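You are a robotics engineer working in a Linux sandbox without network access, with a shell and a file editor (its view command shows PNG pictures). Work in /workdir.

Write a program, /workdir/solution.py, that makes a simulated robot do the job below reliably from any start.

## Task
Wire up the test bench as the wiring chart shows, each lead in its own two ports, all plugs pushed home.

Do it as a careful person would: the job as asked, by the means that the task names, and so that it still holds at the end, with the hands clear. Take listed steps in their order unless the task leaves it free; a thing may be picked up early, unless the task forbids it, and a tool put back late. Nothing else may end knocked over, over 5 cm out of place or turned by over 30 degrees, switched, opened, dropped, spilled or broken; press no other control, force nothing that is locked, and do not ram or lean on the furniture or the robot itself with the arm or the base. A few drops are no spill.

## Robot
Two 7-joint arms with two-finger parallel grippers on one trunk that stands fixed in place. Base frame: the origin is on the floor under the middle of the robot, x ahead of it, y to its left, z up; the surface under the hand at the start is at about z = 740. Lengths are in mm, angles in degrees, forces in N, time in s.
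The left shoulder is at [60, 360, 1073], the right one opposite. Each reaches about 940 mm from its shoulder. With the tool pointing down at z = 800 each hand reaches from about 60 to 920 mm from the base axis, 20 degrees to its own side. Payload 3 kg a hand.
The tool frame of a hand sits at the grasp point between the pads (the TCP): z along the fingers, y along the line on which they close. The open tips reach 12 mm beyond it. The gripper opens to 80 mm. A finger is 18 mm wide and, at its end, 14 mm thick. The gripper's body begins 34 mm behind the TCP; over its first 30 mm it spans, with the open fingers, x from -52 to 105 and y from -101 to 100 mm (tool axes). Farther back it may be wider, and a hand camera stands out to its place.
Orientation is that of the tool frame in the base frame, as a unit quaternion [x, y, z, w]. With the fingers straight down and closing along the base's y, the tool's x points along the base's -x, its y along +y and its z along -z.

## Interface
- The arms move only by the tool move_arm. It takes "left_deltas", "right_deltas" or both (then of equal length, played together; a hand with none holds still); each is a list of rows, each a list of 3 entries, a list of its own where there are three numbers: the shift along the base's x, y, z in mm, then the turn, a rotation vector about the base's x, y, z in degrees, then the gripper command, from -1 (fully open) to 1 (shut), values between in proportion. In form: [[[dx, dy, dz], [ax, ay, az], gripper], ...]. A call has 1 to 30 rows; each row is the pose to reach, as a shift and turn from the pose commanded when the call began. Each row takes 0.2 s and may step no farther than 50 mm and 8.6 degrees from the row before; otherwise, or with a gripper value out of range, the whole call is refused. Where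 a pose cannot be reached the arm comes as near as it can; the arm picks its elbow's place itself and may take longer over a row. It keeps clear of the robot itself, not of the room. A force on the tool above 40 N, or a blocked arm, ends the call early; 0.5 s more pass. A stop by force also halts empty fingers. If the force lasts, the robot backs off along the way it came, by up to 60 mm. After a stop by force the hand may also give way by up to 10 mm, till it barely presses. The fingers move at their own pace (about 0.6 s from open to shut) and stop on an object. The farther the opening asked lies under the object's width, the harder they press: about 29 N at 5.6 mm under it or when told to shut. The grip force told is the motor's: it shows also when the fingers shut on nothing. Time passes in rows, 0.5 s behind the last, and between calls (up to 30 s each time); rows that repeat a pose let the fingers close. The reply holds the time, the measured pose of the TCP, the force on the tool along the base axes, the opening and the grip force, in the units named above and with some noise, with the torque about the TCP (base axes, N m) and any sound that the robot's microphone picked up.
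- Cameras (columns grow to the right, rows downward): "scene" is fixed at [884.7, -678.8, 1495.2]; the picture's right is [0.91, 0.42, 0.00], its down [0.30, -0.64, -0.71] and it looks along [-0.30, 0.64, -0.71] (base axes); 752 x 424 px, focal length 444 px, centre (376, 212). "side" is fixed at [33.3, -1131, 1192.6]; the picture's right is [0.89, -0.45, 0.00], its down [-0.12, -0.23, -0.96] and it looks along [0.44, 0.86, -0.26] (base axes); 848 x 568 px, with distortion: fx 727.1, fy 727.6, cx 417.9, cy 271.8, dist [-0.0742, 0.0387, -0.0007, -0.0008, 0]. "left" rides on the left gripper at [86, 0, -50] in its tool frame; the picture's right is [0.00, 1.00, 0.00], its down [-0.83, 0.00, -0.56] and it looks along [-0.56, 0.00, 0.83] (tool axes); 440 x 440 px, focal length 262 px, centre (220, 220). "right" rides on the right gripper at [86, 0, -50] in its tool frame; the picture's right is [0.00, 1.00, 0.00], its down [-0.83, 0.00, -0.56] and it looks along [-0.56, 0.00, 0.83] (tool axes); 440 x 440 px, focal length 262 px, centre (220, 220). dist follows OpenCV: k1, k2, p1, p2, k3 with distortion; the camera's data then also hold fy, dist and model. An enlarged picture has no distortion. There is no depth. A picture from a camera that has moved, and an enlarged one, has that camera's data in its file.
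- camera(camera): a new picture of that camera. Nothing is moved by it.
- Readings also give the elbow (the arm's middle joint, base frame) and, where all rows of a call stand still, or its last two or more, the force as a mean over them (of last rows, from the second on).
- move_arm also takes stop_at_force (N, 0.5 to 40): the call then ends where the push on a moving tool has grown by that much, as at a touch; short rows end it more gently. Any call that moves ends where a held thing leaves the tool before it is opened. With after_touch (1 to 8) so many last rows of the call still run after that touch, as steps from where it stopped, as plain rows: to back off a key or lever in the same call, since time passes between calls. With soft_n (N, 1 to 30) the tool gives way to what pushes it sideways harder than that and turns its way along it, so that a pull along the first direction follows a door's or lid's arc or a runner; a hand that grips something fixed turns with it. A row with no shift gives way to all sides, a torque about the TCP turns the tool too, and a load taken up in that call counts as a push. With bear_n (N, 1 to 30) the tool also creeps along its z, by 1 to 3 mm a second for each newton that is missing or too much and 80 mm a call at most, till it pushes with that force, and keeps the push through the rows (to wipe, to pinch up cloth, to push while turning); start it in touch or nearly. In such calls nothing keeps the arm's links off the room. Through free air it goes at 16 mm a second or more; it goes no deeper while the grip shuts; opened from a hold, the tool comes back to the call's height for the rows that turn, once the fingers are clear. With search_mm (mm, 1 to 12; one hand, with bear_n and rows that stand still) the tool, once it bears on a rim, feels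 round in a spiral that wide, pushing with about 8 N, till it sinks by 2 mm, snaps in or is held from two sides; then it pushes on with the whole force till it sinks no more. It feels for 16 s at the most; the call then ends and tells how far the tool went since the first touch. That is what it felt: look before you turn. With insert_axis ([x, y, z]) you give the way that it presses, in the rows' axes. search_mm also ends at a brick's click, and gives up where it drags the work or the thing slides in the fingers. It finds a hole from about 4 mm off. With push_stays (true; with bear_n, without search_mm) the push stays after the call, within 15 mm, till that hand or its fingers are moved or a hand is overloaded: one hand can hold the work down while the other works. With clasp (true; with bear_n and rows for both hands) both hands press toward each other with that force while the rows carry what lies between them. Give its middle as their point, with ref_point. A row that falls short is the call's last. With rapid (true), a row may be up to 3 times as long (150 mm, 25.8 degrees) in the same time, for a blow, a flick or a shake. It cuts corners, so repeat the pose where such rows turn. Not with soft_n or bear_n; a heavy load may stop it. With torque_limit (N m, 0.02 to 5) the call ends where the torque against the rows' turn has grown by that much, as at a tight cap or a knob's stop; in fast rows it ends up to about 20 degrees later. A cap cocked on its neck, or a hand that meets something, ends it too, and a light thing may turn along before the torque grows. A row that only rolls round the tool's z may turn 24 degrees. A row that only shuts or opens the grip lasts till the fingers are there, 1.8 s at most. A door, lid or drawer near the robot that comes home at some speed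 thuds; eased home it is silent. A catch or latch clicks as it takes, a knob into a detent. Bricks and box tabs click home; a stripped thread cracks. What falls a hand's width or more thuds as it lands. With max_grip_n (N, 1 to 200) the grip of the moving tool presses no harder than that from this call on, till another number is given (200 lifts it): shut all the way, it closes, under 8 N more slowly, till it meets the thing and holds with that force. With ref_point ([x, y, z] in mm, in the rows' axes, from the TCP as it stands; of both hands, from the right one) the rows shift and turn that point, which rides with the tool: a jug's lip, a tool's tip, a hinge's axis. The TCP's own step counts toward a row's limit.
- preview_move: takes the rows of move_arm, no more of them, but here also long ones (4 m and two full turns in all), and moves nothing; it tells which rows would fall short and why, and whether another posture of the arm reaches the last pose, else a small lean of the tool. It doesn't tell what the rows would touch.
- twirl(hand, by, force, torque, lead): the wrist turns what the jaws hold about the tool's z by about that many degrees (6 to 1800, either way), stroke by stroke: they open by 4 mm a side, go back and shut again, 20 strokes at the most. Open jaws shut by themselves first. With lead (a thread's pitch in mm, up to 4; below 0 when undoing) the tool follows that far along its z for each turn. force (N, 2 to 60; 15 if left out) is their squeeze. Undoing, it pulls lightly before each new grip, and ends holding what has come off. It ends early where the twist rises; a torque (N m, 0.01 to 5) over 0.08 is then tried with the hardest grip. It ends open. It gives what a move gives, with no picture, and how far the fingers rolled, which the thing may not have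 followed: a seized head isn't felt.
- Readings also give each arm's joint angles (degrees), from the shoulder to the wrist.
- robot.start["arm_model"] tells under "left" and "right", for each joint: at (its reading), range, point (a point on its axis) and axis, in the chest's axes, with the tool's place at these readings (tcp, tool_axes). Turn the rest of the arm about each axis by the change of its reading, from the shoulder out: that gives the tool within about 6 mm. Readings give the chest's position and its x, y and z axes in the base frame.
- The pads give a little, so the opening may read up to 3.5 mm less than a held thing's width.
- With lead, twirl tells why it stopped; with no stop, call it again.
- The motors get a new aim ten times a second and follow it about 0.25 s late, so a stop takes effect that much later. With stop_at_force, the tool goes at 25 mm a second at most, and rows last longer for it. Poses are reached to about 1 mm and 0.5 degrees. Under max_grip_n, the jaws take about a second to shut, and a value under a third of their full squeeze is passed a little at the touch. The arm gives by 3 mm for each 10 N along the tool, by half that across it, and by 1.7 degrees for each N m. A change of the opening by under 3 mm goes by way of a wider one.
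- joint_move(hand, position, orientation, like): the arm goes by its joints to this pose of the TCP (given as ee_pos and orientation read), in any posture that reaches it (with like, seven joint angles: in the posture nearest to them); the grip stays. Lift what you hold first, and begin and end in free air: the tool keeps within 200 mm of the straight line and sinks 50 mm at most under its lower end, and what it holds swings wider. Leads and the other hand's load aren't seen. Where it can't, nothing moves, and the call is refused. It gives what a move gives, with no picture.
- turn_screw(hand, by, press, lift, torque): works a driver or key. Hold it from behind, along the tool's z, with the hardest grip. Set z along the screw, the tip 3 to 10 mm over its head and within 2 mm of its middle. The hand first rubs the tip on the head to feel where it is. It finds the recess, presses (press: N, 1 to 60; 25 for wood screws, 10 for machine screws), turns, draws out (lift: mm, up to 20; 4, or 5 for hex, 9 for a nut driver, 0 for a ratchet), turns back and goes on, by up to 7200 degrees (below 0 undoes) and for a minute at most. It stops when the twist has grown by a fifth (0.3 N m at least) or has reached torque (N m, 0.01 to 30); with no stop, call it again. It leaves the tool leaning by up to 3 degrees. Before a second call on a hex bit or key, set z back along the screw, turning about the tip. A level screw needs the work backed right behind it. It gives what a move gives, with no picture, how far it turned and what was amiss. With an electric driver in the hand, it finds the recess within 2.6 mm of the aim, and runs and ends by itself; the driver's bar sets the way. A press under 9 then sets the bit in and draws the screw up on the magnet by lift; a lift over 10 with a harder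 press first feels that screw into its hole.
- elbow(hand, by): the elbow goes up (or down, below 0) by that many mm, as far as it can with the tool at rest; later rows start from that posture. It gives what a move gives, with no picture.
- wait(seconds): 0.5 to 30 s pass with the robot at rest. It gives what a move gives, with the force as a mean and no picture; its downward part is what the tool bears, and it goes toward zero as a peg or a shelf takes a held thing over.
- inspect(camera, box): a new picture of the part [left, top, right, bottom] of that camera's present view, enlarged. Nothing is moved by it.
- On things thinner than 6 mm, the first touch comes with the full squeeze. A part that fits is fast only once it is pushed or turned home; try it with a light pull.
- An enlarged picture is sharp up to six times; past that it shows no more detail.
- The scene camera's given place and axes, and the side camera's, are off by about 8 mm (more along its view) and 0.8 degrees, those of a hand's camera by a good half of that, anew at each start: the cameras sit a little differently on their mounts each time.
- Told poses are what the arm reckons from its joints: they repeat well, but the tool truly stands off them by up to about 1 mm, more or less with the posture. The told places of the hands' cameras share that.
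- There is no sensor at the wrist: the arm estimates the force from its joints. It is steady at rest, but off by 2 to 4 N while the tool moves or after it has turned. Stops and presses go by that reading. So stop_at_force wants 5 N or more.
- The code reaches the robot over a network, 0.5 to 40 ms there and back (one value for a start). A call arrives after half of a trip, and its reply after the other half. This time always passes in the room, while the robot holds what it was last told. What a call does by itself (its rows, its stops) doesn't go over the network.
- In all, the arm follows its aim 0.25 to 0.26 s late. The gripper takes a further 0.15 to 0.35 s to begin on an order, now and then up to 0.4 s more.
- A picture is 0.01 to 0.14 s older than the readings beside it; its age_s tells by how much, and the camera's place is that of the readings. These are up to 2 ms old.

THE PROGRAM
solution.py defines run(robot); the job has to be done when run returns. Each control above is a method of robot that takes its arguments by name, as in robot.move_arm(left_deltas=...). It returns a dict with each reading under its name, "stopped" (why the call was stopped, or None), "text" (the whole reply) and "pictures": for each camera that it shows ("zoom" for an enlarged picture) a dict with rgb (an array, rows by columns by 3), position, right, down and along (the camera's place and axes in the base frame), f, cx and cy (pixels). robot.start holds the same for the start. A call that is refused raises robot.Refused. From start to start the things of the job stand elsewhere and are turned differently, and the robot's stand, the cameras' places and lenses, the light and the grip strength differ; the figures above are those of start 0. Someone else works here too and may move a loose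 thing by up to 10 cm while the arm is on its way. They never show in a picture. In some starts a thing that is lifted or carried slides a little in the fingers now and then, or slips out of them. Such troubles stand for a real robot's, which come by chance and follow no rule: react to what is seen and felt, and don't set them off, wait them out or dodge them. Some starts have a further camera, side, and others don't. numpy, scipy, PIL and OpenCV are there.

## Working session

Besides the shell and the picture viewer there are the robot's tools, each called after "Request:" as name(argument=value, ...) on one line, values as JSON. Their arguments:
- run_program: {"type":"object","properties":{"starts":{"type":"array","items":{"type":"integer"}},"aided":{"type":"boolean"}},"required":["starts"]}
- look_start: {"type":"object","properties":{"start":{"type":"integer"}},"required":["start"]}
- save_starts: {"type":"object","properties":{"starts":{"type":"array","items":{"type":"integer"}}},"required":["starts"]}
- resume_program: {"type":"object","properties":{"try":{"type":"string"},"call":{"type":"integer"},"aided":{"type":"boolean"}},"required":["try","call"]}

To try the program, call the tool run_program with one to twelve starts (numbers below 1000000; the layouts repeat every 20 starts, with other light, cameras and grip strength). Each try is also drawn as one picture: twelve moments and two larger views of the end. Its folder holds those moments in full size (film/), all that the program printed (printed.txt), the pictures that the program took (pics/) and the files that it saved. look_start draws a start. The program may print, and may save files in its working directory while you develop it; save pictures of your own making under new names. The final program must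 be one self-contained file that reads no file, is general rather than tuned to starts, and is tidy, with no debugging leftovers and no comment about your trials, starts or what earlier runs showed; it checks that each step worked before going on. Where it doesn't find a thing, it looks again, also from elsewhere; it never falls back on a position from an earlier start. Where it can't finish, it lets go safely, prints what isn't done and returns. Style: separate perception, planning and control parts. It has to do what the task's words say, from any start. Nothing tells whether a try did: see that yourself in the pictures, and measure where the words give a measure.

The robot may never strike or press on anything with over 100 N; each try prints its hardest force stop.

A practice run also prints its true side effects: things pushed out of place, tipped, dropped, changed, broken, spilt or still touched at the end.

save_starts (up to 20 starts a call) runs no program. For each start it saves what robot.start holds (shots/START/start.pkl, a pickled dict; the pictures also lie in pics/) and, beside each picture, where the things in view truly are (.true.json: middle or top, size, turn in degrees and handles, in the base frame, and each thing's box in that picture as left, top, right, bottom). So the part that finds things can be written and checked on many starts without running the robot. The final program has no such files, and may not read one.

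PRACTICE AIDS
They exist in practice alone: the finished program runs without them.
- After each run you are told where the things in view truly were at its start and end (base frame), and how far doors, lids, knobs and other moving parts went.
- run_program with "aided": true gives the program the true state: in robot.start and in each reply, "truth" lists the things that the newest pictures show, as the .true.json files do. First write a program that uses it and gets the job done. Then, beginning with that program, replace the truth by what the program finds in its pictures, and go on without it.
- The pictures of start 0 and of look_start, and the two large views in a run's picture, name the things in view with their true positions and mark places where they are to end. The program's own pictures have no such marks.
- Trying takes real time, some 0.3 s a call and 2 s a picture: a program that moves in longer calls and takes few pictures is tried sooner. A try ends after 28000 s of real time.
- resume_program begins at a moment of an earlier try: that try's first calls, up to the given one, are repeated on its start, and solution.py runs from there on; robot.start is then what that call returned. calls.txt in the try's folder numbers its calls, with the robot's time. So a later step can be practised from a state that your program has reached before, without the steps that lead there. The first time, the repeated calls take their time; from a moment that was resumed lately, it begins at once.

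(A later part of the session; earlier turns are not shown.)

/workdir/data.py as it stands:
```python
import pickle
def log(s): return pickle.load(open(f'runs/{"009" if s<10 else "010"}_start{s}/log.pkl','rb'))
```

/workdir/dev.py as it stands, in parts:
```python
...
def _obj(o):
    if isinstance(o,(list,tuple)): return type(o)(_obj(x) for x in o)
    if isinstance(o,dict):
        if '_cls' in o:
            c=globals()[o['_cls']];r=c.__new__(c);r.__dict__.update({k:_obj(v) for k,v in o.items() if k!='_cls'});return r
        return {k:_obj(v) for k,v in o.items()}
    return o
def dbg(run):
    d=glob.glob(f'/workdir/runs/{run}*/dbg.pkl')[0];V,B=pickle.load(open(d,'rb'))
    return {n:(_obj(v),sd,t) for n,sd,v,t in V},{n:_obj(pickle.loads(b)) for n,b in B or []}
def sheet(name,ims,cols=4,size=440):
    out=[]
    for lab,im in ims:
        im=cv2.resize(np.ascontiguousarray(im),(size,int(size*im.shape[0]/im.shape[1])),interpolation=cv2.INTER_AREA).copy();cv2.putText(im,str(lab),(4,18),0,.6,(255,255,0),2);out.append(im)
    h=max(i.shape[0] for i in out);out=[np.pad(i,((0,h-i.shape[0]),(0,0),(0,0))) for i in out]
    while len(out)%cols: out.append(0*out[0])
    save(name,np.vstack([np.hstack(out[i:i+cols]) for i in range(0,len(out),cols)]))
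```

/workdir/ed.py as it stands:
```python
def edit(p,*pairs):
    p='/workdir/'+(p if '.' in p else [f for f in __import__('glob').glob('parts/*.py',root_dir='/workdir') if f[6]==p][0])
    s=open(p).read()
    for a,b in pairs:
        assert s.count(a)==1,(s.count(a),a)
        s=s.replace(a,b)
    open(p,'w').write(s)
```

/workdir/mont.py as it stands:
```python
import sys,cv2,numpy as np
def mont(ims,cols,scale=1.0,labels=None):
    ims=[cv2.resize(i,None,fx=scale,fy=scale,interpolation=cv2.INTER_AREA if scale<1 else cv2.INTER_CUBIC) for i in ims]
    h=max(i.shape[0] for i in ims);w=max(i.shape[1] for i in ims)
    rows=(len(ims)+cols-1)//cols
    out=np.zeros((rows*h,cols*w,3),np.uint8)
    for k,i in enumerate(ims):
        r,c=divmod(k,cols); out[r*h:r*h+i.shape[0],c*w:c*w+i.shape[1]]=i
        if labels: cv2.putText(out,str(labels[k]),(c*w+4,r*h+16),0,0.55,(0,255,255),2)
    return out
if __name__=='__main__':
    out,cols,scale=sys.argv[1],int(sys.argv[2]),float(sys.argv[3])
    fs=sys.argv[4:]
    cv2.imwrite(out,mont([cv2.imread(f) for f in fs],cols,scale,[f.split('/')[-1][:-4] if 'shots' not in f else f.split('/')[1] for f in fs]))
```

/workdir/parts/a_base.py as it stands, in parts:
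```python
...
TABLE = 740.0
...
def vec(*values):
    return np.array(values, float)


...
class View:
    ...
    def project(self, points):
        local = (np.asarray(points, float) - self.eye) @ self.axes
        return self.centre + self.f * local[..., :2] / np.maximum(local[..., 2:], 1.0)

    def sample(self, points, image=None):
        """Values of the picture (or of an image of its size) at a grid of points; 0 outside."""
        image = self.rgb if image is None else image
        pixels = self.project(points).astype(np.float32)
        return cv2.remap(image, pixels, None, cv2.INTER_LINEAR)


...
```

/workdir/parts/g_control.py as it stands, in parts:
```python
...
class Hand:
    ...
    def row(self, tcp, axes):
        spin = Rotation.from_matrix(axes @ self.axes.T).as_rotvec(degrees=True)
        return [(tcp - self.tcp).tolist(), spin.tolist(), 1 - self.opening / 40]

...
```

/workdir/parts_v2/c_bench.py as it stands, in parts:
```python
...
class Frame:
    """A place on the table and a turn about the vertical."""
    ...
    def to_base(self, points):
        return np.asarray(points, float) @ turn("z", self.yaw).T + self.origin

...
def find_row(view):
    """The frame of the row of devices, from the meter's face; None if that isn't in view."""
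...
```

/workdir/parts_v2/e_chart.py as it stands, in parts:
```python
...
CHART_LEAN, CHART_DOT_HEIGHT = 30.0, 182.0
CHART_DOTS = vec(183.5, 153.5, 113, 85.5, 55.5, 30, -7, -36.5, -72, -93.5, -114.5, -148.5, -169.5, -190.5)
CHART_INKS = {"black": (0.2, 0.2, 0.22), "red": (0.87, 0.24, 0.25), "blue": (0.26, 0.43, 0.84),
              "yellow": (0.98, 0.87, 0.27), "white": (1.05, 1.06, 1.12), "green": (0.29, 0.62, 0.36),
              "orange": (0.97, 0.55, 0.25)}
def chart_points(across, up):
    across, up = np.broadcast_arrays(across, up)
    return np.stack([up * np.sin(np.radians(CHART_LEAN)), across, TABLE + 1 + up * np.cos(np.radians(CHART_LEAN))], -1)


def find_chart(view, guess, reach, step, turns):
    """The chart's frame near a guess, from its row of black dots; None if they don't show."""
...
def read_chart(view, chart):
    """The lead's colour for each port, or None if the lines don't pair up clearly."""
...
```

Request:
run_program(starts=[20,22,23,24,25,26,28,29,30,31,32,35], aided=true)

```text
start 20: the program ran to its end; ended at 40 s after 29 calls; force stops 0; side effects: none; picture: runs/014_start20/film.png
truly, at the start (base frame, mm): black lead middle [535.0, 288.0, 743.0]; black plug middle [640.0, 349.0, 745.0], turned -72.0 degrees; black plug middle [656.0, 299.0, 745.0], turned -72.0 degrees; red lead middle [540.0, 157.0, 743.0]; red plug middle [660.0, 175.0, 745.0], turned -93.0 degrees; red plug middle [657.0, 124.0, 745.0], turned -93.0 degrees; blue lead middle [492.0, 3.0, 743.0]; blue plug middle [594.0, 55.0, 745.0], turned -69.0 degrees; blue plug middle [618.0, 10.0, 745.0], turned -81.0 degrees; yellow lead middle [513.0, -115.0, 744.0]; yellow plug middle [622.0, -59.0, 745.0], turned -65.0 degrees;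 yellow plug middle [632.0, -107.0, 745.0], turned -81.0 degrees; white lead middle [540.0, -204.0, 743.0]; white plug middle [645.0, -172.0, 744.0], turned -95.0 degrees; white plug middle [665.0, -227.0, 743.0], turned -87.0 degrees; green lead middle [496.0, -209.0, 742.0]
truly, at the end (base frame, mm): black lead middle [535.0, 288.0, 743.0]; black plug middle [640.0, 349.0, 745.0], turned -72.0 degrees; black plug middle [656.0, 299.0, 745.0], turned -72.0 degrees; red lead middle [540.0, 157.0, 743.0]; red plug middle [660.0, 175.0, 745.0], turned -93.0 degrees; red plug middle [657.0, 124.0, 745.0], turned -93.0 degrees; blue lead middle [492.0, 3.0, 743.0]; blue plug middle [594.0, 55.0, 745.0], turned -69.0 degrees; blue plug middle [618.0, 10.0, 745.0], turned -81.0 degrees; yellow lead middle [513.0, -115.0, 744.0]; yellow plug middle [622.0, -59.0, 745.0], turned -65.0 degrees; yellow plug middle [632.0, -107.0, 745.0], turned -81.0 degrees; white lead middle [540.0, -204.0, 743.0]; white plug middle [645.0, -172.0, 744.0], turned -95.0 degrees; white plug middle [665.0, -227.0, 743.0], turned -87.0 degrees; green lead middle [496.0, -209.0, 742.0]
Stopped early: the chart could not be read.
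Not done: no lead is plugged in.

start 22: the program ran to its end; ended at 554 s after 323 calls; force stops 0; side effects: none; picture: runs/014_start22/film.png
truly, at the start (base frame, mm): black lead middle [401.0, 240.0, 743.0]; black plug middle [504.0, 302.0, 745.0], turned -71.0 degrees; black plug middle [521.0, 253.0, 745.0], turned -71.0 degrees; red lead middle [464.0, 111.0, 743.0]; red plug middle [574.0, 162.0, 745.0], turned -77.0 degrees; red plug middle [586.0, 112.0, 745.0], turned -77.0 degrees; blue lead middle [445.0, 19.0, 743.0]; blue plug middle [554.0, 70.0, 745.0], turned -77.0 degrees; blue plug middle [565.0, 20.0, 745.0], turned -78.0 degrees; yellow lead middle [360.0, -96.0, 744.0]; yellow plug middle [472.0, -49.0, 745.0], turned -78.0 degrees; yellow plug middle [481.0, -99.0, 745.0], turned -80.0 degrees; white lead middle [452.0, -60.0, 743.0]; white plug middle [567.0, -34.0, 744.0], turned -89.0 degrees; white plug middle [568.0, -86.0, 743.0], turned -91.0 degrees; green lead middle [444.0, -338.0, 742.0]
truly, at the end (base frame, mm): black lead middle [492.0, 258.0, 754.0]; black plug middle [608.0, 320.0, 770.0], turned -90.0 degrees; black plug middle [608.0, 188.0, 770.0], turned -90.0 degrees; red lead middle [491.0, 218.0, 755.0]; red plug middle [608.0, 280.0, 770.0], turned -90.0 degrees; red plug middle [607.0, 150.0, 770.0], turned -90.0 degrees; blue lead middle [556.0, -22.0, 764.0]; blue plug middle [608.0, 90.0, 770.0], turned -90.0 degrees; blue plug middle [629.0, -34.0, 783.0], turned 84.0 degrees; yellow lead middle [554.0, -55.0, 771.0]; yellow plug middle [608.0, 52.0, 770.0], turned -90.0 degrees; yellow plug middle [629.0, -66.0, 783.0], turned 81.0 degrees; white lead middle [526.0, -218.0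, 761.0]; white plug middle [605.0, -152.0, 770.0], turned -90.0 degrees; white plug middle [607.0, -319.0, 769.0], turned -91.0 degrees; green lead middle [499.0, -294.0, 752.0]
RESULT filled 14 attempts 18 real951

start 23: the program ran to its end; ended at 735 s after 420 calls; force stops 0; side effects: none; picture: runs/014_start23/film.png
truly, at the start (base frame, mm): black lead middle [502.0, 455.0, 743.0]; black plug middle [614.0, 502.0, 745.0], turned -79.0 degrees; black plug middle [623.0, 451.0, 745.0], turned -79.0 degrees; red lead middle [568.0, 302.0, 743.0]; red plug middle [685.0, 336.0, 745.0], turned -86.0 degrees; red plug middle [688.0, 284.0, 745.0], turned -86.0 degrees; blue lead middle [523.0, 174.0, 743.0]; blue plug middle [638.0, 207.0, 745.0], turned -87.0 degrees; blue plug middle [644.0, 156.0, 746.0], turned -90.0 degrees; yellow lead middle [534.0, 144.0, 743.0]; yellow plug middle [659.0, 114.0, 745.0], turned -110.0 degrees; yellow plug middle [622.0, 71.0, 745.0], turned -117.0 degrees; white lead middle [520.0, -15.0, 742.0]; white plug middle [637.0, 1.0, 744.0], turned -95.0 degrees; white plug middle [633.0, -51.0, 743.0], turned -95.0 degrees; green lead middle [459.0, -186.0, 743.0]
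truly, at the end (base frame, mm): black lead middle [592.0, 396.0, 755.0]; black plug middle [708.0, 470.0, 770.0], turned -90.0 degrees; black plug middle [708.0, 338.0, 770.0], turned -90.0 degrees; red lead middle [592.0, 375.0, 753.0]; red plug middle [707.0, 430.0, 770.0], turned -90.0 degrees; red plug middle [708.0, 300.0, 770.0], turned -90.0 degrees; blue lead middle [672.0, 116.0, 777.0]; blue plug middle [707.0, 240.0, 770.0], turned -90.0 degrees; blue plug middle [729.0, 116.0, 783.0], turned 109.0 degrees; yellow lead middle [709.0, 22.0, 809.0]; yellow plug middle [712.0, 104.0, 793.0], turned 12.0 degrees; yellow plug middle [730.0, 83.0, 783.0], turned 86.0 degrees; white lead middle [595.0, -84.0, 754.0]; white plug middle [705.0, -2.0, 770.0], turned -90.0 degrees; white plug middle [707.0, -169.0, 769.0], turned -90.0 degrees; green lead middle [599.0, -145.0, 752.0]
RESULT filled 13 attempts 31 real1149
Not done: the yellow lead is not in tester HI.

start 24: the program ran to its end; ended at 786 s after 449 calls; force stops 1, the hardest at 40 N; side effects: none; picture: runs/014_start24/film.png
truly, at the start (base frame, mm): black lead middle [532.0, 412.0, 743.0]; black plug middle [651.0, 437.0, 745.0], turned -90.0 degrees; black plug middle [650.0, 385.0, 745.0], turned -90.0 degrees; red lead middle [592.0, 225.0, 743.0]; red plug middle [702.0, 274.0, 745.0], turned -77.0 degrees; red plug middle [714.0, 224.0, 745.0], turned -77.0 degrees; blue lead middle [607.0, 141.0, 743.0]; blue plug middle [719.0, 184.0, 745.0], turned -79.0 degrees; blue plug middle [729.0, 135.0, 745.0], turned -92.0 degrees; yellow lead middle [569.0, 31.0, 743.0]; yellow plug middle [669.0, 89.0, 745.0], turned -71.0 degrees; yellow plug middle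 [694.0, 43.0, 745.0], turned -81.0 degrees; white lead middle [590.0, -102.0, 742.0]; white plug middle [707.0, -88.0, 744.0], turned -96.0 degrees; white plug middle [702.0, -139.0, 743.0], turned -96.0 degrees; green lead middle [587.0, -273.0, 742.0]
truly, at the end (base frame, mm): black lead middle [642.0, 362.0, 756.0]; black plug middle [757.0, 420.0, 770.0], turned -90.0 degrees; black plug middle [757.0, 288.0, 770.0], turned -90.0 degrees; red lead middle [647.0, 337.0, 757.0]; red plug middle [757.0, 380.0, 770.0], turned -90.0 degrees; red plug middle [757.0, 250.0, 770.0], turned -91.0 degrees; blue lead middle [714.0, 73.0, 772.0]; blue plug middle [757.0, 190.0, 770.0], turned -90.0 degrees; blue plug middle [779.0, 66.0, 783.0], turned 84.0 degrees; yellow lead middle [710.0, 40.0, 771.0]; yellow plug middle [757.0, 152.0, 770.0], turned -90.0 degrees; yellow plug middle [779.0, 34.0, 783.0], turned 93.0 degrees; white lead middle [645.0, -131.0, 753.0]; white plug middle [755.0, -52.0, 770.0], turned -90.0 degrees; white plug middle [757.0, -219.0, 769.0], turned -90.0 degrees; green lead middle [648.0, -192.0, 754.0]
RESULT filled 14 attempts 26 real1196

start 25: the program ran to its end; ended at 837 s after 465 calls; force stops 2, the hardest at 55 N; side effects: tb yellow lead is still touched; picture: runs/014_start25/film.png
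truly, at the start (base frame, mm): black lead middle [469.0, 226.0, 744.0]; black plug middle [566.0, 294.0, 745.0], turned -70.0 degrees; black plug middle [592.0, 247.0, 746.0], turned -69.0 degrees; red lead middle [502.0, 211.0, 744.0]; red plug middle [629.0, 191.0, 745.0], turned -108.0 degrees; red plug middle [600.0, 155.0, 745.0], turned -107.0 degrees; blue lead middle [522.0, 107.0, 743.0]; blue plug middle [643.0, 95.0, 745.0], turned -109.0 degrees; blue plug middle [626.0, 46.0, 745.0], turned -111.0 degrees; yellow lead middle [500.0, -95.0, 744.0]; yellow plug middle [604.0, -29.0, 745.0], turned -69.0 degrees; yellow plug middle [619.0, -81.0, 745.0], turned -68.0 degrees; white lead middle [556.0, -145.0, 742.0]; white plug middle [671.0, -118.0, 744.0], turned -89.0 degrees; white plug middle [672.0, -170.0, 743.0], turned -89.0 degrees; green lead middle [525.0, -334.0, 742.0]
truly, at the end (base frame, mm): black lead middle [593.0, 238.0, 756.0]; black plug middle [707.0, 188.0, 770.0], turned 90.0 degrees; black plug middle [707.0, 320.0, 770.0], turned 90.0 degrees; red lead middle [596.0, 223.0, 750.0]; red plug middle [707.0, 280.0, 770.0], turned -90.0 degrees; red plug middle [707.0, 150.0, 770.0], turned -90.0 degrees; blue lead middle [638.0, -4.0, 766.0]; blue plug middle [708.0, 90.0, 770.0], turned -90.0 degrees; blue plug middle [627.0, -5.0, 754.0], turned -130.0 degrees; yellow lead middle [610.0, -51.0, 812.0]; yellow plug middle [628.0, -36.0, 754.0], turned 36.0 degrees; yellow plug middle [611.0, 30.0, 746.0], turned 27.0 degrees; white lead middle [595.0, -239.0, 755.0]; white plug middle [705.0, -152.0, 770.0], turned -90.0 degrees; white plug middle [707.0, -319.0, 769.0], turned -90.0 degrees; green lead middle [597.0, -288.0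, 747.0]
RESULT timeout

start 26: the program ran to its end; ended at 555 s after 322 calls; force stops 0; side effects: none; picture: runs/014_start26/film.png
truly, at the start (base frame, mm): black lead middle [467.0, 342.0, 743.0]; black plug middle [587.0, 361.0, 745.0], turned -93.0 degrees; black plug middle [584.0, 309.0, 745.0], turned -93.0 degrees; red lead middle [525.0, 238.0, 743.0]; red plug middle [643.0, 264.0, 745.0], turned -90.0 degrees; red plug middle [643.0, 212.0, 745.0], turned -90.0 degrees; blue lead middle [490.0, 74.0, 743.0]; blue plug middle [603.0, 102.0, 745.0], turned -80.0 degrees; blue plug middle [612.0, 51.0, 745.0], turned -80.0 degrees; yellow lead middle [411.0, 1.0, 743.0]; yellow plug middle [530.0, 23.0, 745.0], turned -92.0 degrees; yellow plug middle [529.0, -28.0, 745.0], turned -92.0 degrees; white lead middle [381.0, -113.0, 742.0]; white plug middle [499.0, -101.0, 744.0], turned -97.0 degrees; white plug middle [493.0, -153.0, 743.0], turned -97.0 degrees; green lead middle [546.0, -225.0, 742.0]
truly, at the end (base frame, mm): black lead middle [542.0, 308.0, 753.0]; black plug middle [658.0, 370.0, 770.0], turned -90.0 degrees; black plug middle [657.0, 238.0, 770.0], turned -90.0 degrees; red lead middle [541.0, 258.0, 754.0]; red plug middle [657.0, 330.0, 770.0], turned -90.0 degrees; red plug middle [657.0, 200.0, 770.0], turned -90.0 degrees; blue lead middle [609.0, 26.0, 769.0]; blue plug middle [658.0, 140.0, 770.0], turned -90.0 degrees; blue plug middle [679.0, 16.0, 783.0], turned 90.0 degrees; yellow lead middle [606.0, -9.0, 772.0]; yellow plug middle [657.0, 102.0, 770.0], turned -90.0 degrees; yellow plug middle [679.0, -16.0, 783.0], turned 95.0 degrees; white lead middle [545.0, -183.0, 754.0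]; white plug middle [655.0, -102.0, 770.0], turned -90.0 degrees; white plug middle [656.0, -270.0, 769.0], turned -90.0 degrees; green lead middle [548.0, -239.0, 755.0]
RESULT filled 14 attempts 17 real904

start 28: the program ran to its end; ended at 890 s after 529 calls; force stops 0; side effects: tb white lead b is still touched; picture: runs/014_start28/film.png
truly, at the start (base frame, mm): black lead middle [470.0, 449.0, 744.0]; black plug middle [602.0, 456.0, 745.0], turned -94.0 degrees; black plug middle [572.0, 403.0, 745.0], turned -99.0 degrees; red lead middle [478.0, 363.0, 743.0]; red plug middle [599.0, 365.0, 745.0], turned -101.0 degrees; red plug middle [589.0, 315.0, 745.0], turned -103.0 degrees; blue lead middle [524.0, 137.0, 743.0]; blue plug middle [629.0, 197.0, 745.0], turned -73.0 degrees; blue plug middle [645.0, 148.0, 745.0], turned -73.0 degrees; yellow lead middle [488.0, 56.0, 743.0]; yellow plug middle [575.0, 133.0, 745.0], turned -53.0 degrees; yellow plug middle [606.0, 92.0, 745.0], turned -53.0 degrees; white lead middle [388.0, -50.0, 742.0]; white plug middle [499.0, -11.0, 744.0], turned -84.0 degrees; white plug middle [506.0, -63.0, 743.0], turned -84.0 degrees; green lead middle [541.0, -225.0, 743.0]
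truly, at the end (base frame, mm): black lead middle [541.0, 400.0, 755.0]; black plug middle [658.0, 470.0, 770.0], turned -90.0 degrees; black plug middle [657.0, 338.0, 770.0], turned -90.0 degrees; red lead middle [541.0, 361.0, 754.0]; red plug middle [658.0, 430.0, 770.0], turned -90.0 degrees; red plug middle [658.0, 300.0, 770.0], turned -90.0 degrees; blue lead middle [612.0, 123.0, 770.0]; blue plug middle [658.0, 240.0, 770.0], turned -90.0 degrees; blue plug middle [679.0, 116.0, 783.0], turned 84.0 degrees; yellow lead middle [598.0, 98.0, 772.0]; yellow plug middle [657.0, 202.0, 770.0], turned -90.0 degrees; yellow plug middle [679.0, 84.0, 783.0], turned 93.0 degrees; white lead middle [547.0, -80.0, 755.0]; white plug middle [655.0, -2.0, 770.0], turned -90.0 degrees; white plug middle [657.0, -171.0, 770.0], turned -90.0 degrees; green lead middle [514.0, -129.0, 750.0]
RESULT timeout

start 29: the program ran to its end; ended at 678 s after 411 calls; force stops 3, the hardest at 56 N; side effects: none; picture: runs/014_start29/film.png
truly, at the start (base frame, mm): black lead middle [421.0, 306.0, 743.0]; black plug middle [541.0, 294.0, 745.0], turned -108.0 degrees; black plug middle [525.0, 244.0, 745.0], turned -108.0 degrees; red lead middle [436.0, 176.0, 743.0]; red plug middle [557.0, 176.0, 745.0], turned -103.0 degrees; red plug middle [546.0, 125.0, 745.0], turned -103.0 degrees; blue lead middle [414.0, -10.0, 743.0]; blue plug middle [525.0, 39.0, 745.0], turned -78.0 degrees; blue plug middle [535.0, -12.0, 745.0], turned -78.0 degrees; yellow lead middle [385.0, -95.0, 743.0]; yellow plug middle [517.0, -72.0, 745.0], turned -87.0 degrees; yellow plug middle [488.0, -111.0, 745.0], turned -82.0 degrees; white lead middle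 [473.0, -187.0, 742.0]; white plug middle [593.0, -189.0, 744.0], turned -101.0 degrees; white plug middle [579.0, -238.0, 743.0], turned -104.0 degrees; green lead middle [393.0, -283.0, 742.0]
truly, at the end (base frame, mm): black lead middle [491.0, 259.0, 754.0]; black plug middle [606.0, 320.0, 770.0], turned -90.0 degrees; black plug middle [608.0, 188.0, 770.0], turned -90.0 degrees; red lead middle [491.0, 219.0, 755.0]; red plug middle [607.0, 280.0, 770.0], turned -90.0 degrees; red plug middle [607.0, 150.0, 770.0], turned -90.0 degrees; blue lead middle [566.0, -28.0, 771.0]; blue plug middle [607.0, 90.0, 770.0], turned -90.0 degrees; blue plug middle [629.0, -34.0, 783.0], turned 89.0 degrees; yellow lead middle [641.0, 201.0, 798.0]; yellow plug middle [671.0, 121.0, 808.0], turned -162.0 degrees; yellow plug middle [589.0, 213.0, 755.0], turned -63.0 degrees; white lead middle [495.0, -231.0, 754.0]; white plug middle [605.0, -152.0, 770.0], turned -90.0 degrees; white plug middle [607.0, -319.0, 769.0], turned -90.0 degrees; green lead middle [498.0, -291.0, 755.0]
RESULT filled 12 attempts 53 real1014
Not done: the yellow lead is not in tester HI.
Not done: the yellow lead is not in meter V.

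start 30: the program ran to its end; ended at 520 s after 293 calls; force stops 0; side effects: none; picture: runs/014_start30/film.png
truly, at the start (base frame, mm): black lead middle [542.0, 439.0, 743.0]; black plug middle [652.0, 389.0, 745.0], turned -127.0 degrees; black plug middle [621.0, 347.0, 745.0], turned -127.0 degrees; red lead middle [559.0, 320.0, 743.0]; red plug middle [684.0, 307.0, 745.0], turned -122.0 degrees; red plug middle [657.0, 263.0, 745.0], turned -121.0 degrees; blue lead middle [486.0, 108.0, 743.0]; blue plug middle [592.0, 167.0, 745.0], turned -73.0 degrees; blue plug middle [607.0, 117.0, 745.0], turned -73.0 degrees; yellow lead middle [515.0, -28.0, 743.0]; yellow plug middle [614.0, 43.0, 745.0], turned -67.0 degrees; yellow plug middle [634.0, -5.0, 745.0], turned -67.0 degrees; white lead middle [492.0, -162.0, 742.0]; white plug middle [581.0, -84.0, 744.0], turned -62.0 degrees; white plug middle [606.0, -130.0, 743.0], turned -62.0 degrees; green lead middle [456.0, -236.0, 745.0]
truly, at the end (base frame, mm): black lead middle [591.0, 354.0, 754.0]; black plug middle [707.0, 420.0, 770.0], turned -90.0 degrees; black plug middle [708.0, 288.0, 770.0], turned -90.0 degrees; red lead middle [595.0, 293.0, 754.0]; red plug middle [708.0, 380.0, 770.0], turned -90.0 degrees; red plug middle [707.0, 250.0, 770.0], turned -90.0 degrees; blue lead middle [662.0, 74.0, 771.0]; blue plug middle [708.0, 190.0, 770.0], turned -90.0 degrees; blue plug middle [730.0, 66.0, 783.0], turned 78.0 degrees; yellow lead middle [663.0, 52.0, 813.0]; yellow plug middle [708.0, 152.0, 770.0], turned -90.0 degrees; yellow plug middle [730.0, 34.0, 783.0], turned 92.0 degrees; white lead middle [595.0, -133.0, 753.0]; white plug middle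 [705.0, -52.0, 770.0], turned -90.0 degrees; white plug middle [707.0, -219.0, 769.0], turned -90.0 degrees; green lead middle [598.0, -190.0, 755.0]
RESULT filled 14 attempts 15 real848

start 31: the program ran to its end; ended at 674 s after 390 calls; force stops 0; side effects: none; picture: runs/014_start31/film.png
truly, at the start (base frame, mm): black lead middle [531.0, 250.0, 744.0]; black plug middle [638.0, 305.0, 745.0], turned -78.0 degrees; black plug middle [652.0, 256.0, 745.0], turned -78.0 degrees; red lead middle [546.0, 223.0, 743.0]; red plug middle [669.0, 201.0, 745.0], turned -112.0 degrees; red plug middle [642.0, 155.0, 745.0], turned -106.0 degrees; blue lead middle [572.0, 34.0, 743.0]; blue plug middle [687.0, 69.0, 745.0], turned -87.0 degrees; blue plug middle [692.0, 17.0, 745.0], turned -86.0 degrees; yellow lead middle [488.0, 21.0, 744.0]; yellow plug middle [601.0, -18.0, 746.0], turned -120.0 degrees; yellow plug middle [577.0, -63.0, 745.0], turned -122.0 degrees; white lead middle [570.0, -122.0, 744.0]; white plug middle [688.0, -95.0, 744.0], turned -99.0 degrees; white plug middle [681.0, -147.0, 743.0], turned -99.0 degrees; green lead middle [571.0, -193.0, 742.0]
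truly, at the end (base frame, mm): black lead middle [591.0, 262.0, 754.0]; black plug middle [708.0, 320.0, 770.0], turned -90.0 degrees; black plug middle [707.0, 188.0, 770.0], turned -90.0 degrees; red lead middle [593.0, 213.0, 752.0]; red plug middle [707.0, 280.0, 770.0], turned -90.0 degrees; red plug middle [707.0, 150.0, 770.0], turned -90.0 degrees; blue lead middle [661.0, -24.0, 769.0]; blue plug middle [708.0, 90.0, 770.0], turned -90.0 degrees; blue plug middle [729.0, -34.0, 783.0], turned 93.0 degrees; yellow lead middle [632.0, -32.0, 773.0]; yellow plug middle [707.0, 52.0, 770.0], turned -90.0 degrees; yellow plug middle [729.0, -66.0, 783.0], turned 85.0 degrees; white lead middle [596.0, -248.0, 755.0]; white plug middle [705.0, -152.0, 770.0], turned -90.0 degrees; white plug middle [707.0, -319.0, 769.0], turned -90.0 degrees; green lead middle [598.0, -290.0, 754.0]
RESULT filled 14 attempts 22 real1048

start 32: the program ran to its end; ended at 40 s after 29 calls; force stops 0; side effects: none; picture: runs/014_start32/film.png
truly, at the start (base frame, mm): black lead middle [398.0, 400.0, 743.0]; black plug middle [511.0, 445.0, 745.0], turned -81.0 degrees; black plug middle [519.0, 394.0, 745.0], turned -81.0 degrees; red lead middle [473.0, 316.0, 743.0]; red plug middle [592.0, 340.0, 745.0], turned -91.0 degrees; red plug middle [591.0, 288.0, 745.0], turned -91.0 degrees; blue lead middle [393.0, 152.0, 743.0]; blue plug middle [510.0, 184.0, 745.0], turned -87.0 degrees; blue plug middle [513.0, 133.0, 745.0], turned -87.0 degrees; yellow lead middle [460.0, 98.0, 743.0]; yellow plug middle [580.0, 134.0, 745.0], turned -112.0 degrees; yellow plug middle [561.0, 86.0, 745.0], turned -112.0 degrees; white lead middle [394.0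, -137.0, 742.0]; white plug middle [490.0, -68.0, 744.0], turned -67.0 degrees; white plug middle [510.0, -115.0, 743.0], turned -68.0 degrees; green lead middle [387.0, -185.0, 744.0]
truly, at the end (base frame, mm): black lead middle [398.0, 400.0, 743.0]; black plug middle [511.0, 445.0, 745.0], turned -81.0 degrees; black plug middle [519.0, 394.0, 745.0], turned -81.0 degrees; red lead middle [473.0, 316.0, 743.0]; red plug middle [592.0, 340.0, 745.0], turned -91.0 degrees; red plug middle [591.0, 288.0, 745.0], turned -91.0 degrees; blue lead middle [393.0, 152.0, 743.0]; blue plug middle [510.0, 184.0, 745.0], turned -87.0 degrees; blue plug middle [513.0, 133.0, 745.0], turned -87.0 degrees; yellow lead middle [460.0, 98.0, 743.0]; yellow plug middle [580.0, 134.0, 745.0], turned -112.0 degrees; yellow plug middle [561.0, 86.0, 745.0], turned -112.0 degrees; white lead middle [394.0, -137.0, 742.0]; white plug middle [490.0, -68.0, 744.0], turned -67.0 degrees; white plug middle [510.0, -115.0, 743.0], turned -68.0 degrees; green lead middle [387.0, -185.0, 744.0]
Stopped early: the chart could not be read.
Not done: no lead is plugged in.

start 35: the program ran to its end; ended at 525 s after 310 calls; force stops 0; side effects: none; picture: runs/014_start35/film.png
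truly, at the start (base frame, mm): black lead middle [491.0, 264.0, 743.0]; black plug middle [608.0, 294.0, 745.0], turned -88.0 degrees; black plug middle [610.0, 243.0, 745.0], turned -88.0 degrees; red lead middle [549.0, 130.0, 744.0]; red plug middle [654.0, 199.0, 745.0], turned -68.0 degrees; red plug middle [665.0, 147.0, 745.0], turned -68.0 degrees; blue lead middle [544.0, 42.0, 744.0]; blue plug middle [642.0, 98.0, 745.0], turned -72.0 degrees; blue plug middle [672.0, 53.0, 745.0], turned -74.0 degrees; yellow lead middle [554.0, 16.0, 746.0]; yellow plug middle [670.0, -38.0, 745.0], turned -126.0 degrees; yellow plug middle [628.0, -71.0, 745.0], turned -118.0 degrees; white lead middle [516.0, -97.0, 742.0]; white plug middle [626.0, -139.0, 744.0], turned -124.0 degrees; white plug middle [598.0, -183.0, 743.0], turned -124.0 degrees; green lead middle [572.0, -338.0, 742.0]
truly, at the end (base frame, mm): black lead middle [592.0, 259.0, 752.0]; black plug middle [707.0, 320.0, 770.0], turned -90.0 degrees; black plug middle [707.0, 188.0, 770.0], turned -90.0 degrees; red lead middle [615.0, 164.0, 757.0]; red plug middle [707.0, 280.0, 770.0], turned -89.0 degrees; red plug middle [707.0, 150.0, 770.0], turned -90.0 degrees; blue lead middle [640.0, -1.0, 784.0]; blue plug middle [707.0, 90.0, 770.0], turned -90.0 degrees; blue plug middle [729.0, -34.0, 783.0], turned 77.0 degrees; yellow lead middle [667.0, -64.0, 771.0]; yellow plug middle [707.0, 52.0, 770.0], turned -90.0 degrees; yellow plug middle [729.0, -66.0, 783.0], turned 95.0 degrees; white lead middle [595.0, -239.0, 755.0]; white plug middle [706.0, -152.0, 770.0], turned -90.0 degrees; white plug middle [707.0, -319.0, 769.0], turned -90.0 degrees; green lead middle [598.0, -287.0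, 753.0]
RESULT filled 14 attempts 16 real887
```

```bash
cd /workdir && cat runs/014_start20/log.txt | cut -c1-200; cat runs/014_start32/log.txt | cut -c1-200; cat > t20.py <<'EOF'
exec(open('/workdir/dev.py').read())
ims=[]
for r in ('014_start20','014_start32'):
    V,B=dbg(r);print(list(V))
    ims+=[(n,V[n][0].rgb) for n in list(V)[6:10]]
sheet('a',ims,4,400)
EOF
python3 t20.py
```

```text
[8 t9] calibrate right True [-3.3  1.7  0.4 -0.2 -0.  -0. ]
[16 t20] calibrate left True [-10.1  -0.1  15.3   0.1   0.2  -0.3]
[8 t9] calibrate right True [  5.4   0.4 -10.2   0.1   0.2   0.3]
[16 t19] calibrate left True [ 2.7 -2.1 -1.   0.1 -0.4  0.2]
[18, 20, 21, 23, 24, 26, 27]
[18, 20, 21, 23, 24, 26, 27]
```

View /workdir/v/a.png

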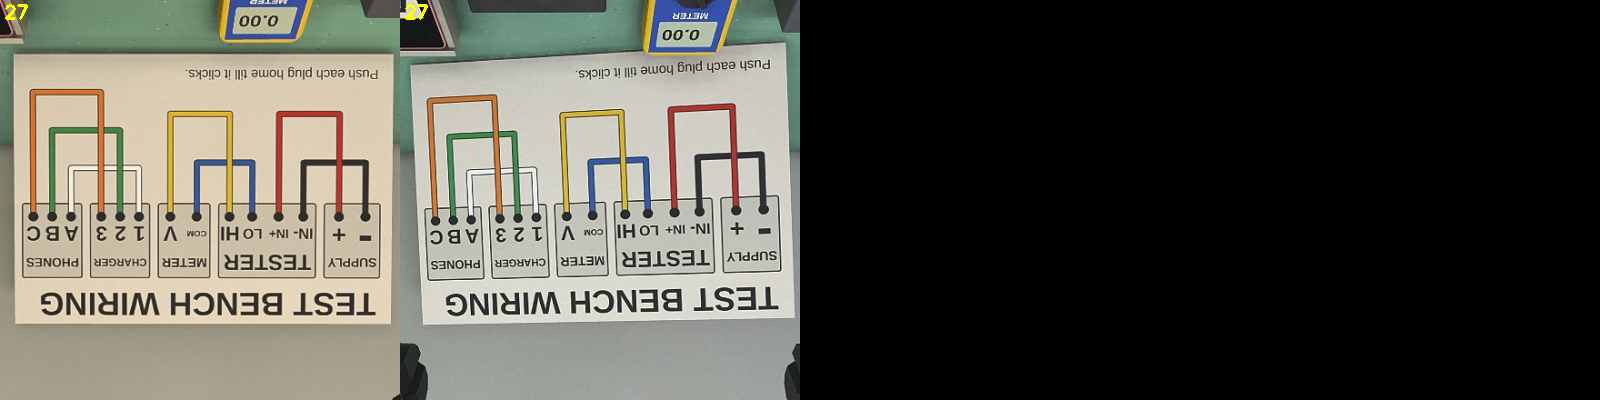

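```bash
cd /workdir && cat > t21.py <<'EOF'
exec(open('/workdir/dev.py').read())
ims=[]
for r in sys.argv[1:]:
    V,B=dbg(r);ks=list(V);row=find_row(V[ks[0]][0]);print(r,row)
    for a,b in ((1,2),(3,4),(5,6))[:3 if len(ks)<9 else 1]:
        guess = Frame(row.to_base((180, -50, 0)), row.yaw)
        c=find_chart(V[ks[a]][0], guess, (80, 240, 0), 2.5, range(-18, 19, 2));view=V[ks[b]][0]
        chart=find_chart(view, c, (16, 5, 10), 1.0, np.arange(-2, 2.1, 0.5))
        print(c,chart)
        if chart is None: continue
        def colours(offset):
            points = chart_points(CHART_DOTS[:, None] + offset, np.linspace(142, 162, 11))
            return np.median(view.sample(chart.to_base(points)), axis=1) + 1.0
        inks = np.array([colours(offset) for offset in (-1.5, 0, 1.5)]) / np.maximum(colours(-10.5), colours(10.5))
        cols=['black','red','black','red','blue','yellow','blue','yellow','white','green','orange','white','green','orange']
        print(np.linalg.norm(inks-np.array([CHART_INKS[c] for c in cols]),axis=2).min(0))
        im=view.rgb.copy()
        for off,col in ((0,(255,0,255)),(-10.5,(0,255,255)),(10.5,(0,255,255))):
            for p in view.project(chart.to_base(chart_points(CHART_DOTS[:, None] + off, vec(142,152,162,182)))).reshape(-1,2): cv2.circle(im,tuple(p.round().astype(int)),1,col,-1)
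        ims.append((ks[b],im[120:330]))
sheet('a',ims,2,800)
EOF
python3 t21.py 014_start20 014_start32
```

```text
014_start20 Frame(origin=array([718.21,  -0.68,   0.  ]), yaw=np.float64(-0.5))
Frame(origin=array([ 915.26, -104.75,    0.  ]), yaw=np.float64(-0.5)) Frame(origin=array([913.26, -99.75,   0.  ]), yaw=np.float64(-1.0))
[0.03 0.1  0.04 0.14 0.16 0.14 0.25 0.39 0.12 0.12 0.44 0.11 0.19 0.52]
Frame(origin=array([ 910.26, -104.75,    0.  ]), yaw=np.float64(-0.5)) Frame(origin=array([ 914.26, -100.75,   -1.  ]), yaw=np.float64(-1.5))
[0.02 0.18 0.02 0.24 0.29 0.53 0.28 0.49 0.13 0.29 0.48 0.11 0.3  0.51]
Frame(origin=array([ 915.26, -102.25,    0.  ]), yaw=np.float64(-0.5)) Frame(origin=array([912.26, -97.25,   0.  ]), yaw=np.float64(-1.5))
[0.04 0.1  0.03 0.18 0.24 0.32 0.28 0.61 0.15 0.27 0.41 0.12 0.16 0.58]
014_start32 Frame(origin=array([619.46, 100.59,   0.  ]), yaw=np.float64(0.0))
Frame(origin=array([794.46, -41.91,   0.  ]), yaw=np.float64(4.0)) Frame(origin=array([797.46, -38.91,  -1.  ]), yaw=np.float64(3.5))
[0.01 0.06 0.01 0.12 0.15 0.17 0.27 0.58 0.11 0.18 0.53 0.1  0.19 0.54]
Frame(origin=array([791.96, -49.41,   0.  ]), yaw=np.float64(6.0)) Frame(origin=array([796.96, -52.41,  -1.  ]), yaw=np.float64(6.5))
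[0.67 0.68 1.11 0.57 0.31 0.69 0.36 0.1  0.11 0.05 0.05 0.08 0.06 0.04]
Frame(origin=array([796.96, -41.91,   0.  ]), yaw=np.float64(4.0)) Frame(origin=array([790.96, -39.91,  -3.  ]), yaw=np.float64(5.0))
[0.01 0.19 0.04 0.14 0.12 0.12 0.14 0.24 0.09 0.1  0.41 0.09 0.2  0.42]
```

View /workdir/v/a.png

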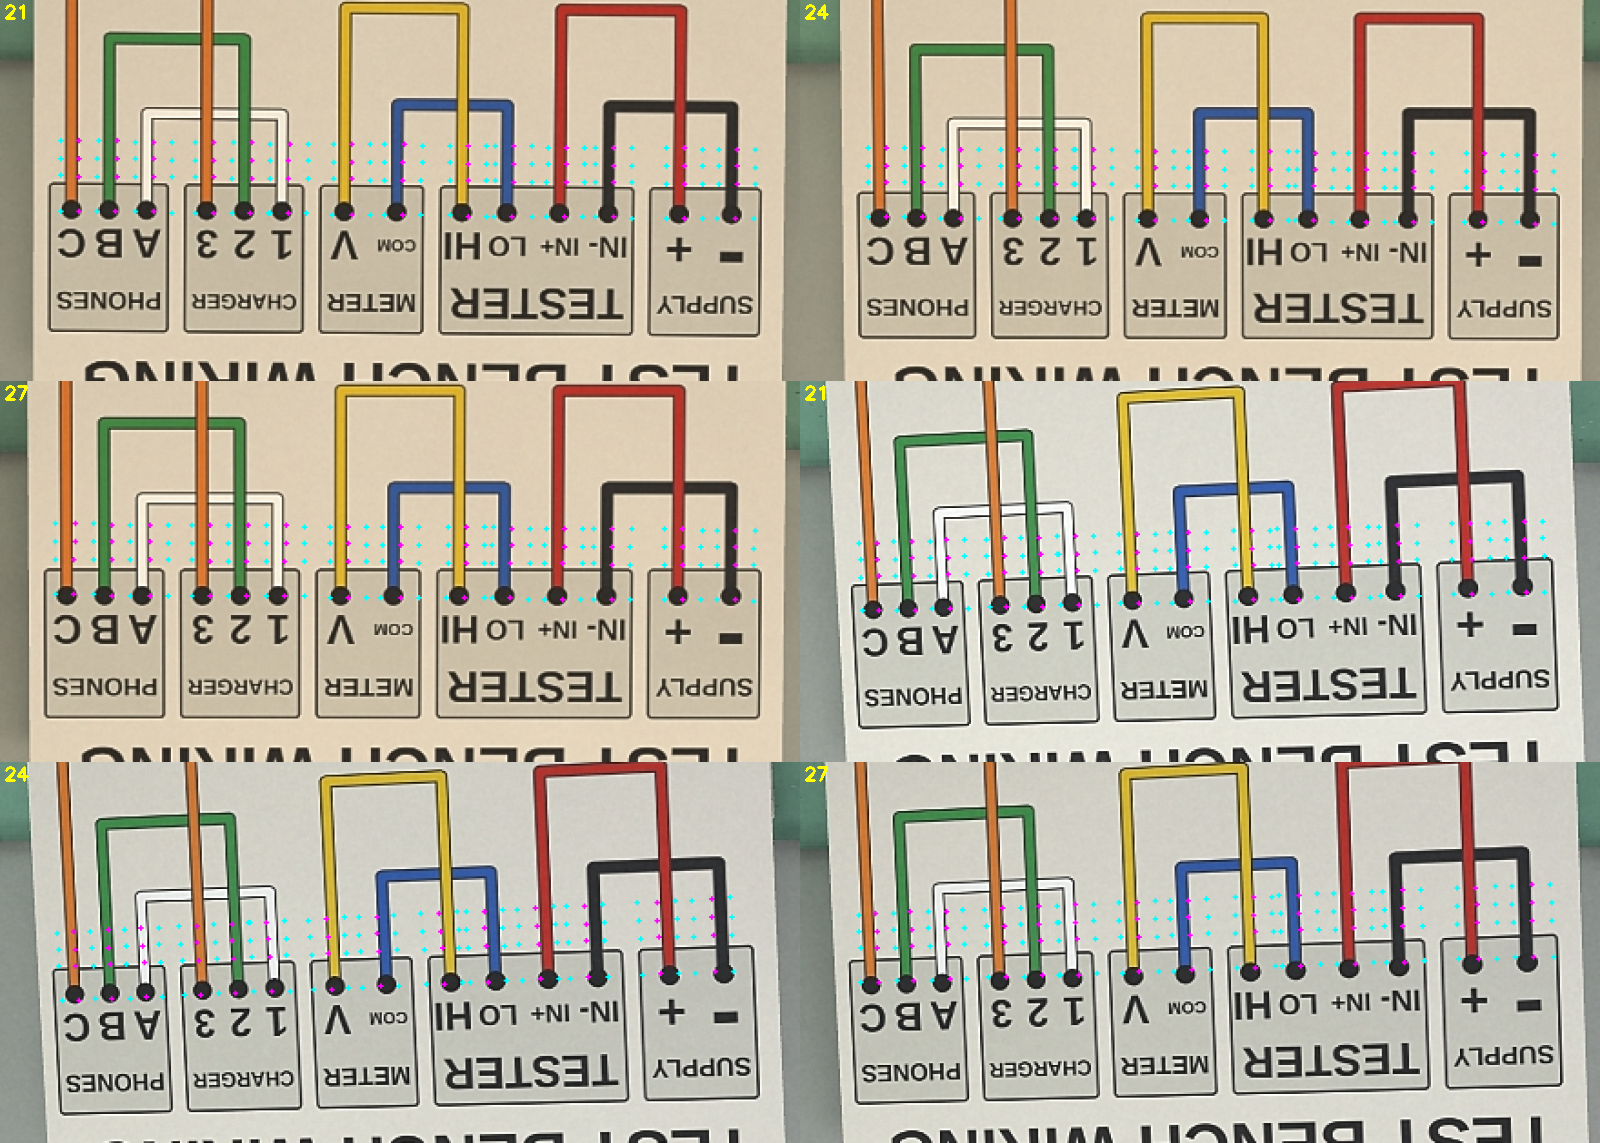

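```bash
cd /workdir && python3 - <<'EOF'
from ed import edit
edit('e',
('''    probes = chart_points(CHART_DOTS[:, None] + vec(0, -9.5, 9.5, 0), CHART_DOT_HEIGHT + vec(0, -4, -4, 7.5))
''','''    inside, around = vec((-3.2, 0), (3.2, 0), (0, 3.2), (0, -3.2)), vec((-9.5, -4), (9.5, -4), (0, 7.5))
    across, up = np.r_[inside, around].T
    probes = chart_points(CHART_DOTS[:, None] + across, CHART_DOT_HEIGHT + up)
'''),
('''        values = np.concatenate([view.sample(part, level) for part in np.array_split(points, 4)]).reshape(len(shifts), -1, 4)
        depth = np.minimum(values[..., 1:3].min(-1), values[..., 3] + 0.3) - values[..., 0]
''','''        values = np.concatenate([view.sample(part, level) for part in np.array_split(points, 4)])
        values = values.reshape(len(shifts), -1, len(up))
        depth = (values[..., 4:] + vec(0, 0, 0.3)).min(-1) - values[..., :4].mean(-1)
'''),
('''    inks = np.array([colours(offset) for offset in (-1.5, 0, 1.5)]) / np.maximum(colours(-10.5), colours(10.5))
''','''    paper = np.maximum(colours(-10.5), colours(10.5))
    inks = np.array([colours(offset) for offset in np.linspace(-3, 3, 7)]) / paper
'''),
('''    return np.stack([up * np.sin(np.radians(CHART_LEAN)), across, TABLE + 1 + up * np.cos(np.radians(CHART_LEAN))], -1)
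''','''    lean = np.radians(CHART_LEAN)
    return np.stack([up * np.sin(lean), across, TABLE + 1 + up * np.cos(lean)], -1)
'''))
EOF
cat > t21.py <<'EOF'
exec(open('/workdir/dev.py').read())
cols=['black','red','black','red','blue','yellow','blue','yellow','white','green','orange','white','green','orange']
for r in sys.argv[1:]:
    r=r.split('/')[-1];V0,B0=pickle.load(open(f'runs/{r}/dbg.pkl','rb'));V=[_obj(v) for n,sd,v,t in V0[:7]];row=find_row(V[0])
    for a,b in ((1,2),(3,4),(5,6))[:3 if len(V0)<9 else 1]:
        guess = Frame(row.to_base((180, -50, 0)), row.yaw)
        c=find_chart(V[a], guess, (80, 240, 0), 2.5, range(-18, 19, 2));view=V[b]
        chart=c and find_chart(view, c, (16, 5, 10), 1.0, np.arange(-2, 2.1, 0.5))
        if chart is None: print(r,'none',c);continue
        def colours(offset):
            points = chart_points(CHART_DOTS[:, None] + offset, np.linspace(142, 162, 11))
            return np.median(view.sample(chart.to_base(points)), axis=1) + 1.0
        inks = np.array([colours(offset) for offset in np.linspace(-3,3,7)]) / np.maximum(colours(-10.5), colours(10.5))
        m=np.linalg.norm(inks-np.array([CHART_INKS[c] for c in cols]),axis=2)
        print(r,chart.origin-c.origin,chart.yaw-c.yaw,f'worst {m.min(0).max():.2f} centre {m[3].max():.2f}',read_chart(view,chart)==cols)
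EOF
python3 t21.py runs/014_* runs/013_*
```

```text
014_start20 [0. 0. 0.] 0.0 worst 0.13 centre 0.19 True
014_start20 [ 1. -2.  1.] 0.5 worst 0.07 centre 0.21 True
014_start20 [-1.  0.  1.] 0.0 worst 0.13 centre 0.13 True
014_start22 [0. 0. 1.] 0.0 worst 0.10 centre 0.12 True
014_start23 [-4.  1.  3.] 0.0 worst 0.06 centre 0.11 True
014_start24 [-2.  2.  2.] -1.0 worst 0.06 centre 0.11 True
014_start25 [-2.  2.  1.] -1.5 worst 0.05 centre 0.17 True
014_start26 [0. 1. 1.] -0.5 worst 0.07 centre 0.11 True
014_start28 [0. 2. 1.] -1.0 worst 0.05 centre 0.14 True
014_start29 [-1.  0.  1.] 0.5 worst 0.12 centre 0.17 True
014_start30 [-3. -1.  3.] 0.5 worst 0.05 centre 0.16 True
014_start31 [ 0. -1.  0.] 0.5 worst 0.08 centre 0.11 True
014_start32 [ 1. -1.  0.] 0.5 worst 0.09 centre 0.10 True
014_start32 [ 5. -4.  0.] 0.5 worst 0.09 centre 0.10 True
014_start32 [-3. -1.  2.] 0.5 worst 0.09 centre 0.19 True
014_start35 [ 5.  1. -2.] -0.5 worst 0.13 centre 0.13 True
013_start0 [-5. -1.  3.] 1.5 worst 0.06 centre 0.13 True
013_start1 [-2. -1.  1.] 0.5 worst 0.12 centre 0.15 True
013_start13 [ 6.  3. -3.] -1.5 worst 0.08 centre 0.08 True
013_start14 [ 3.  1. -1.] -0.5 worst 0.14 centre 0.17 True
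013_start18 [0. 1. 0.] -0.5 worst 0.14 centre 0.14 True
013_start7 [-1. -3.  2.] 1.0 worst 0.14 centre 0.27 True
```

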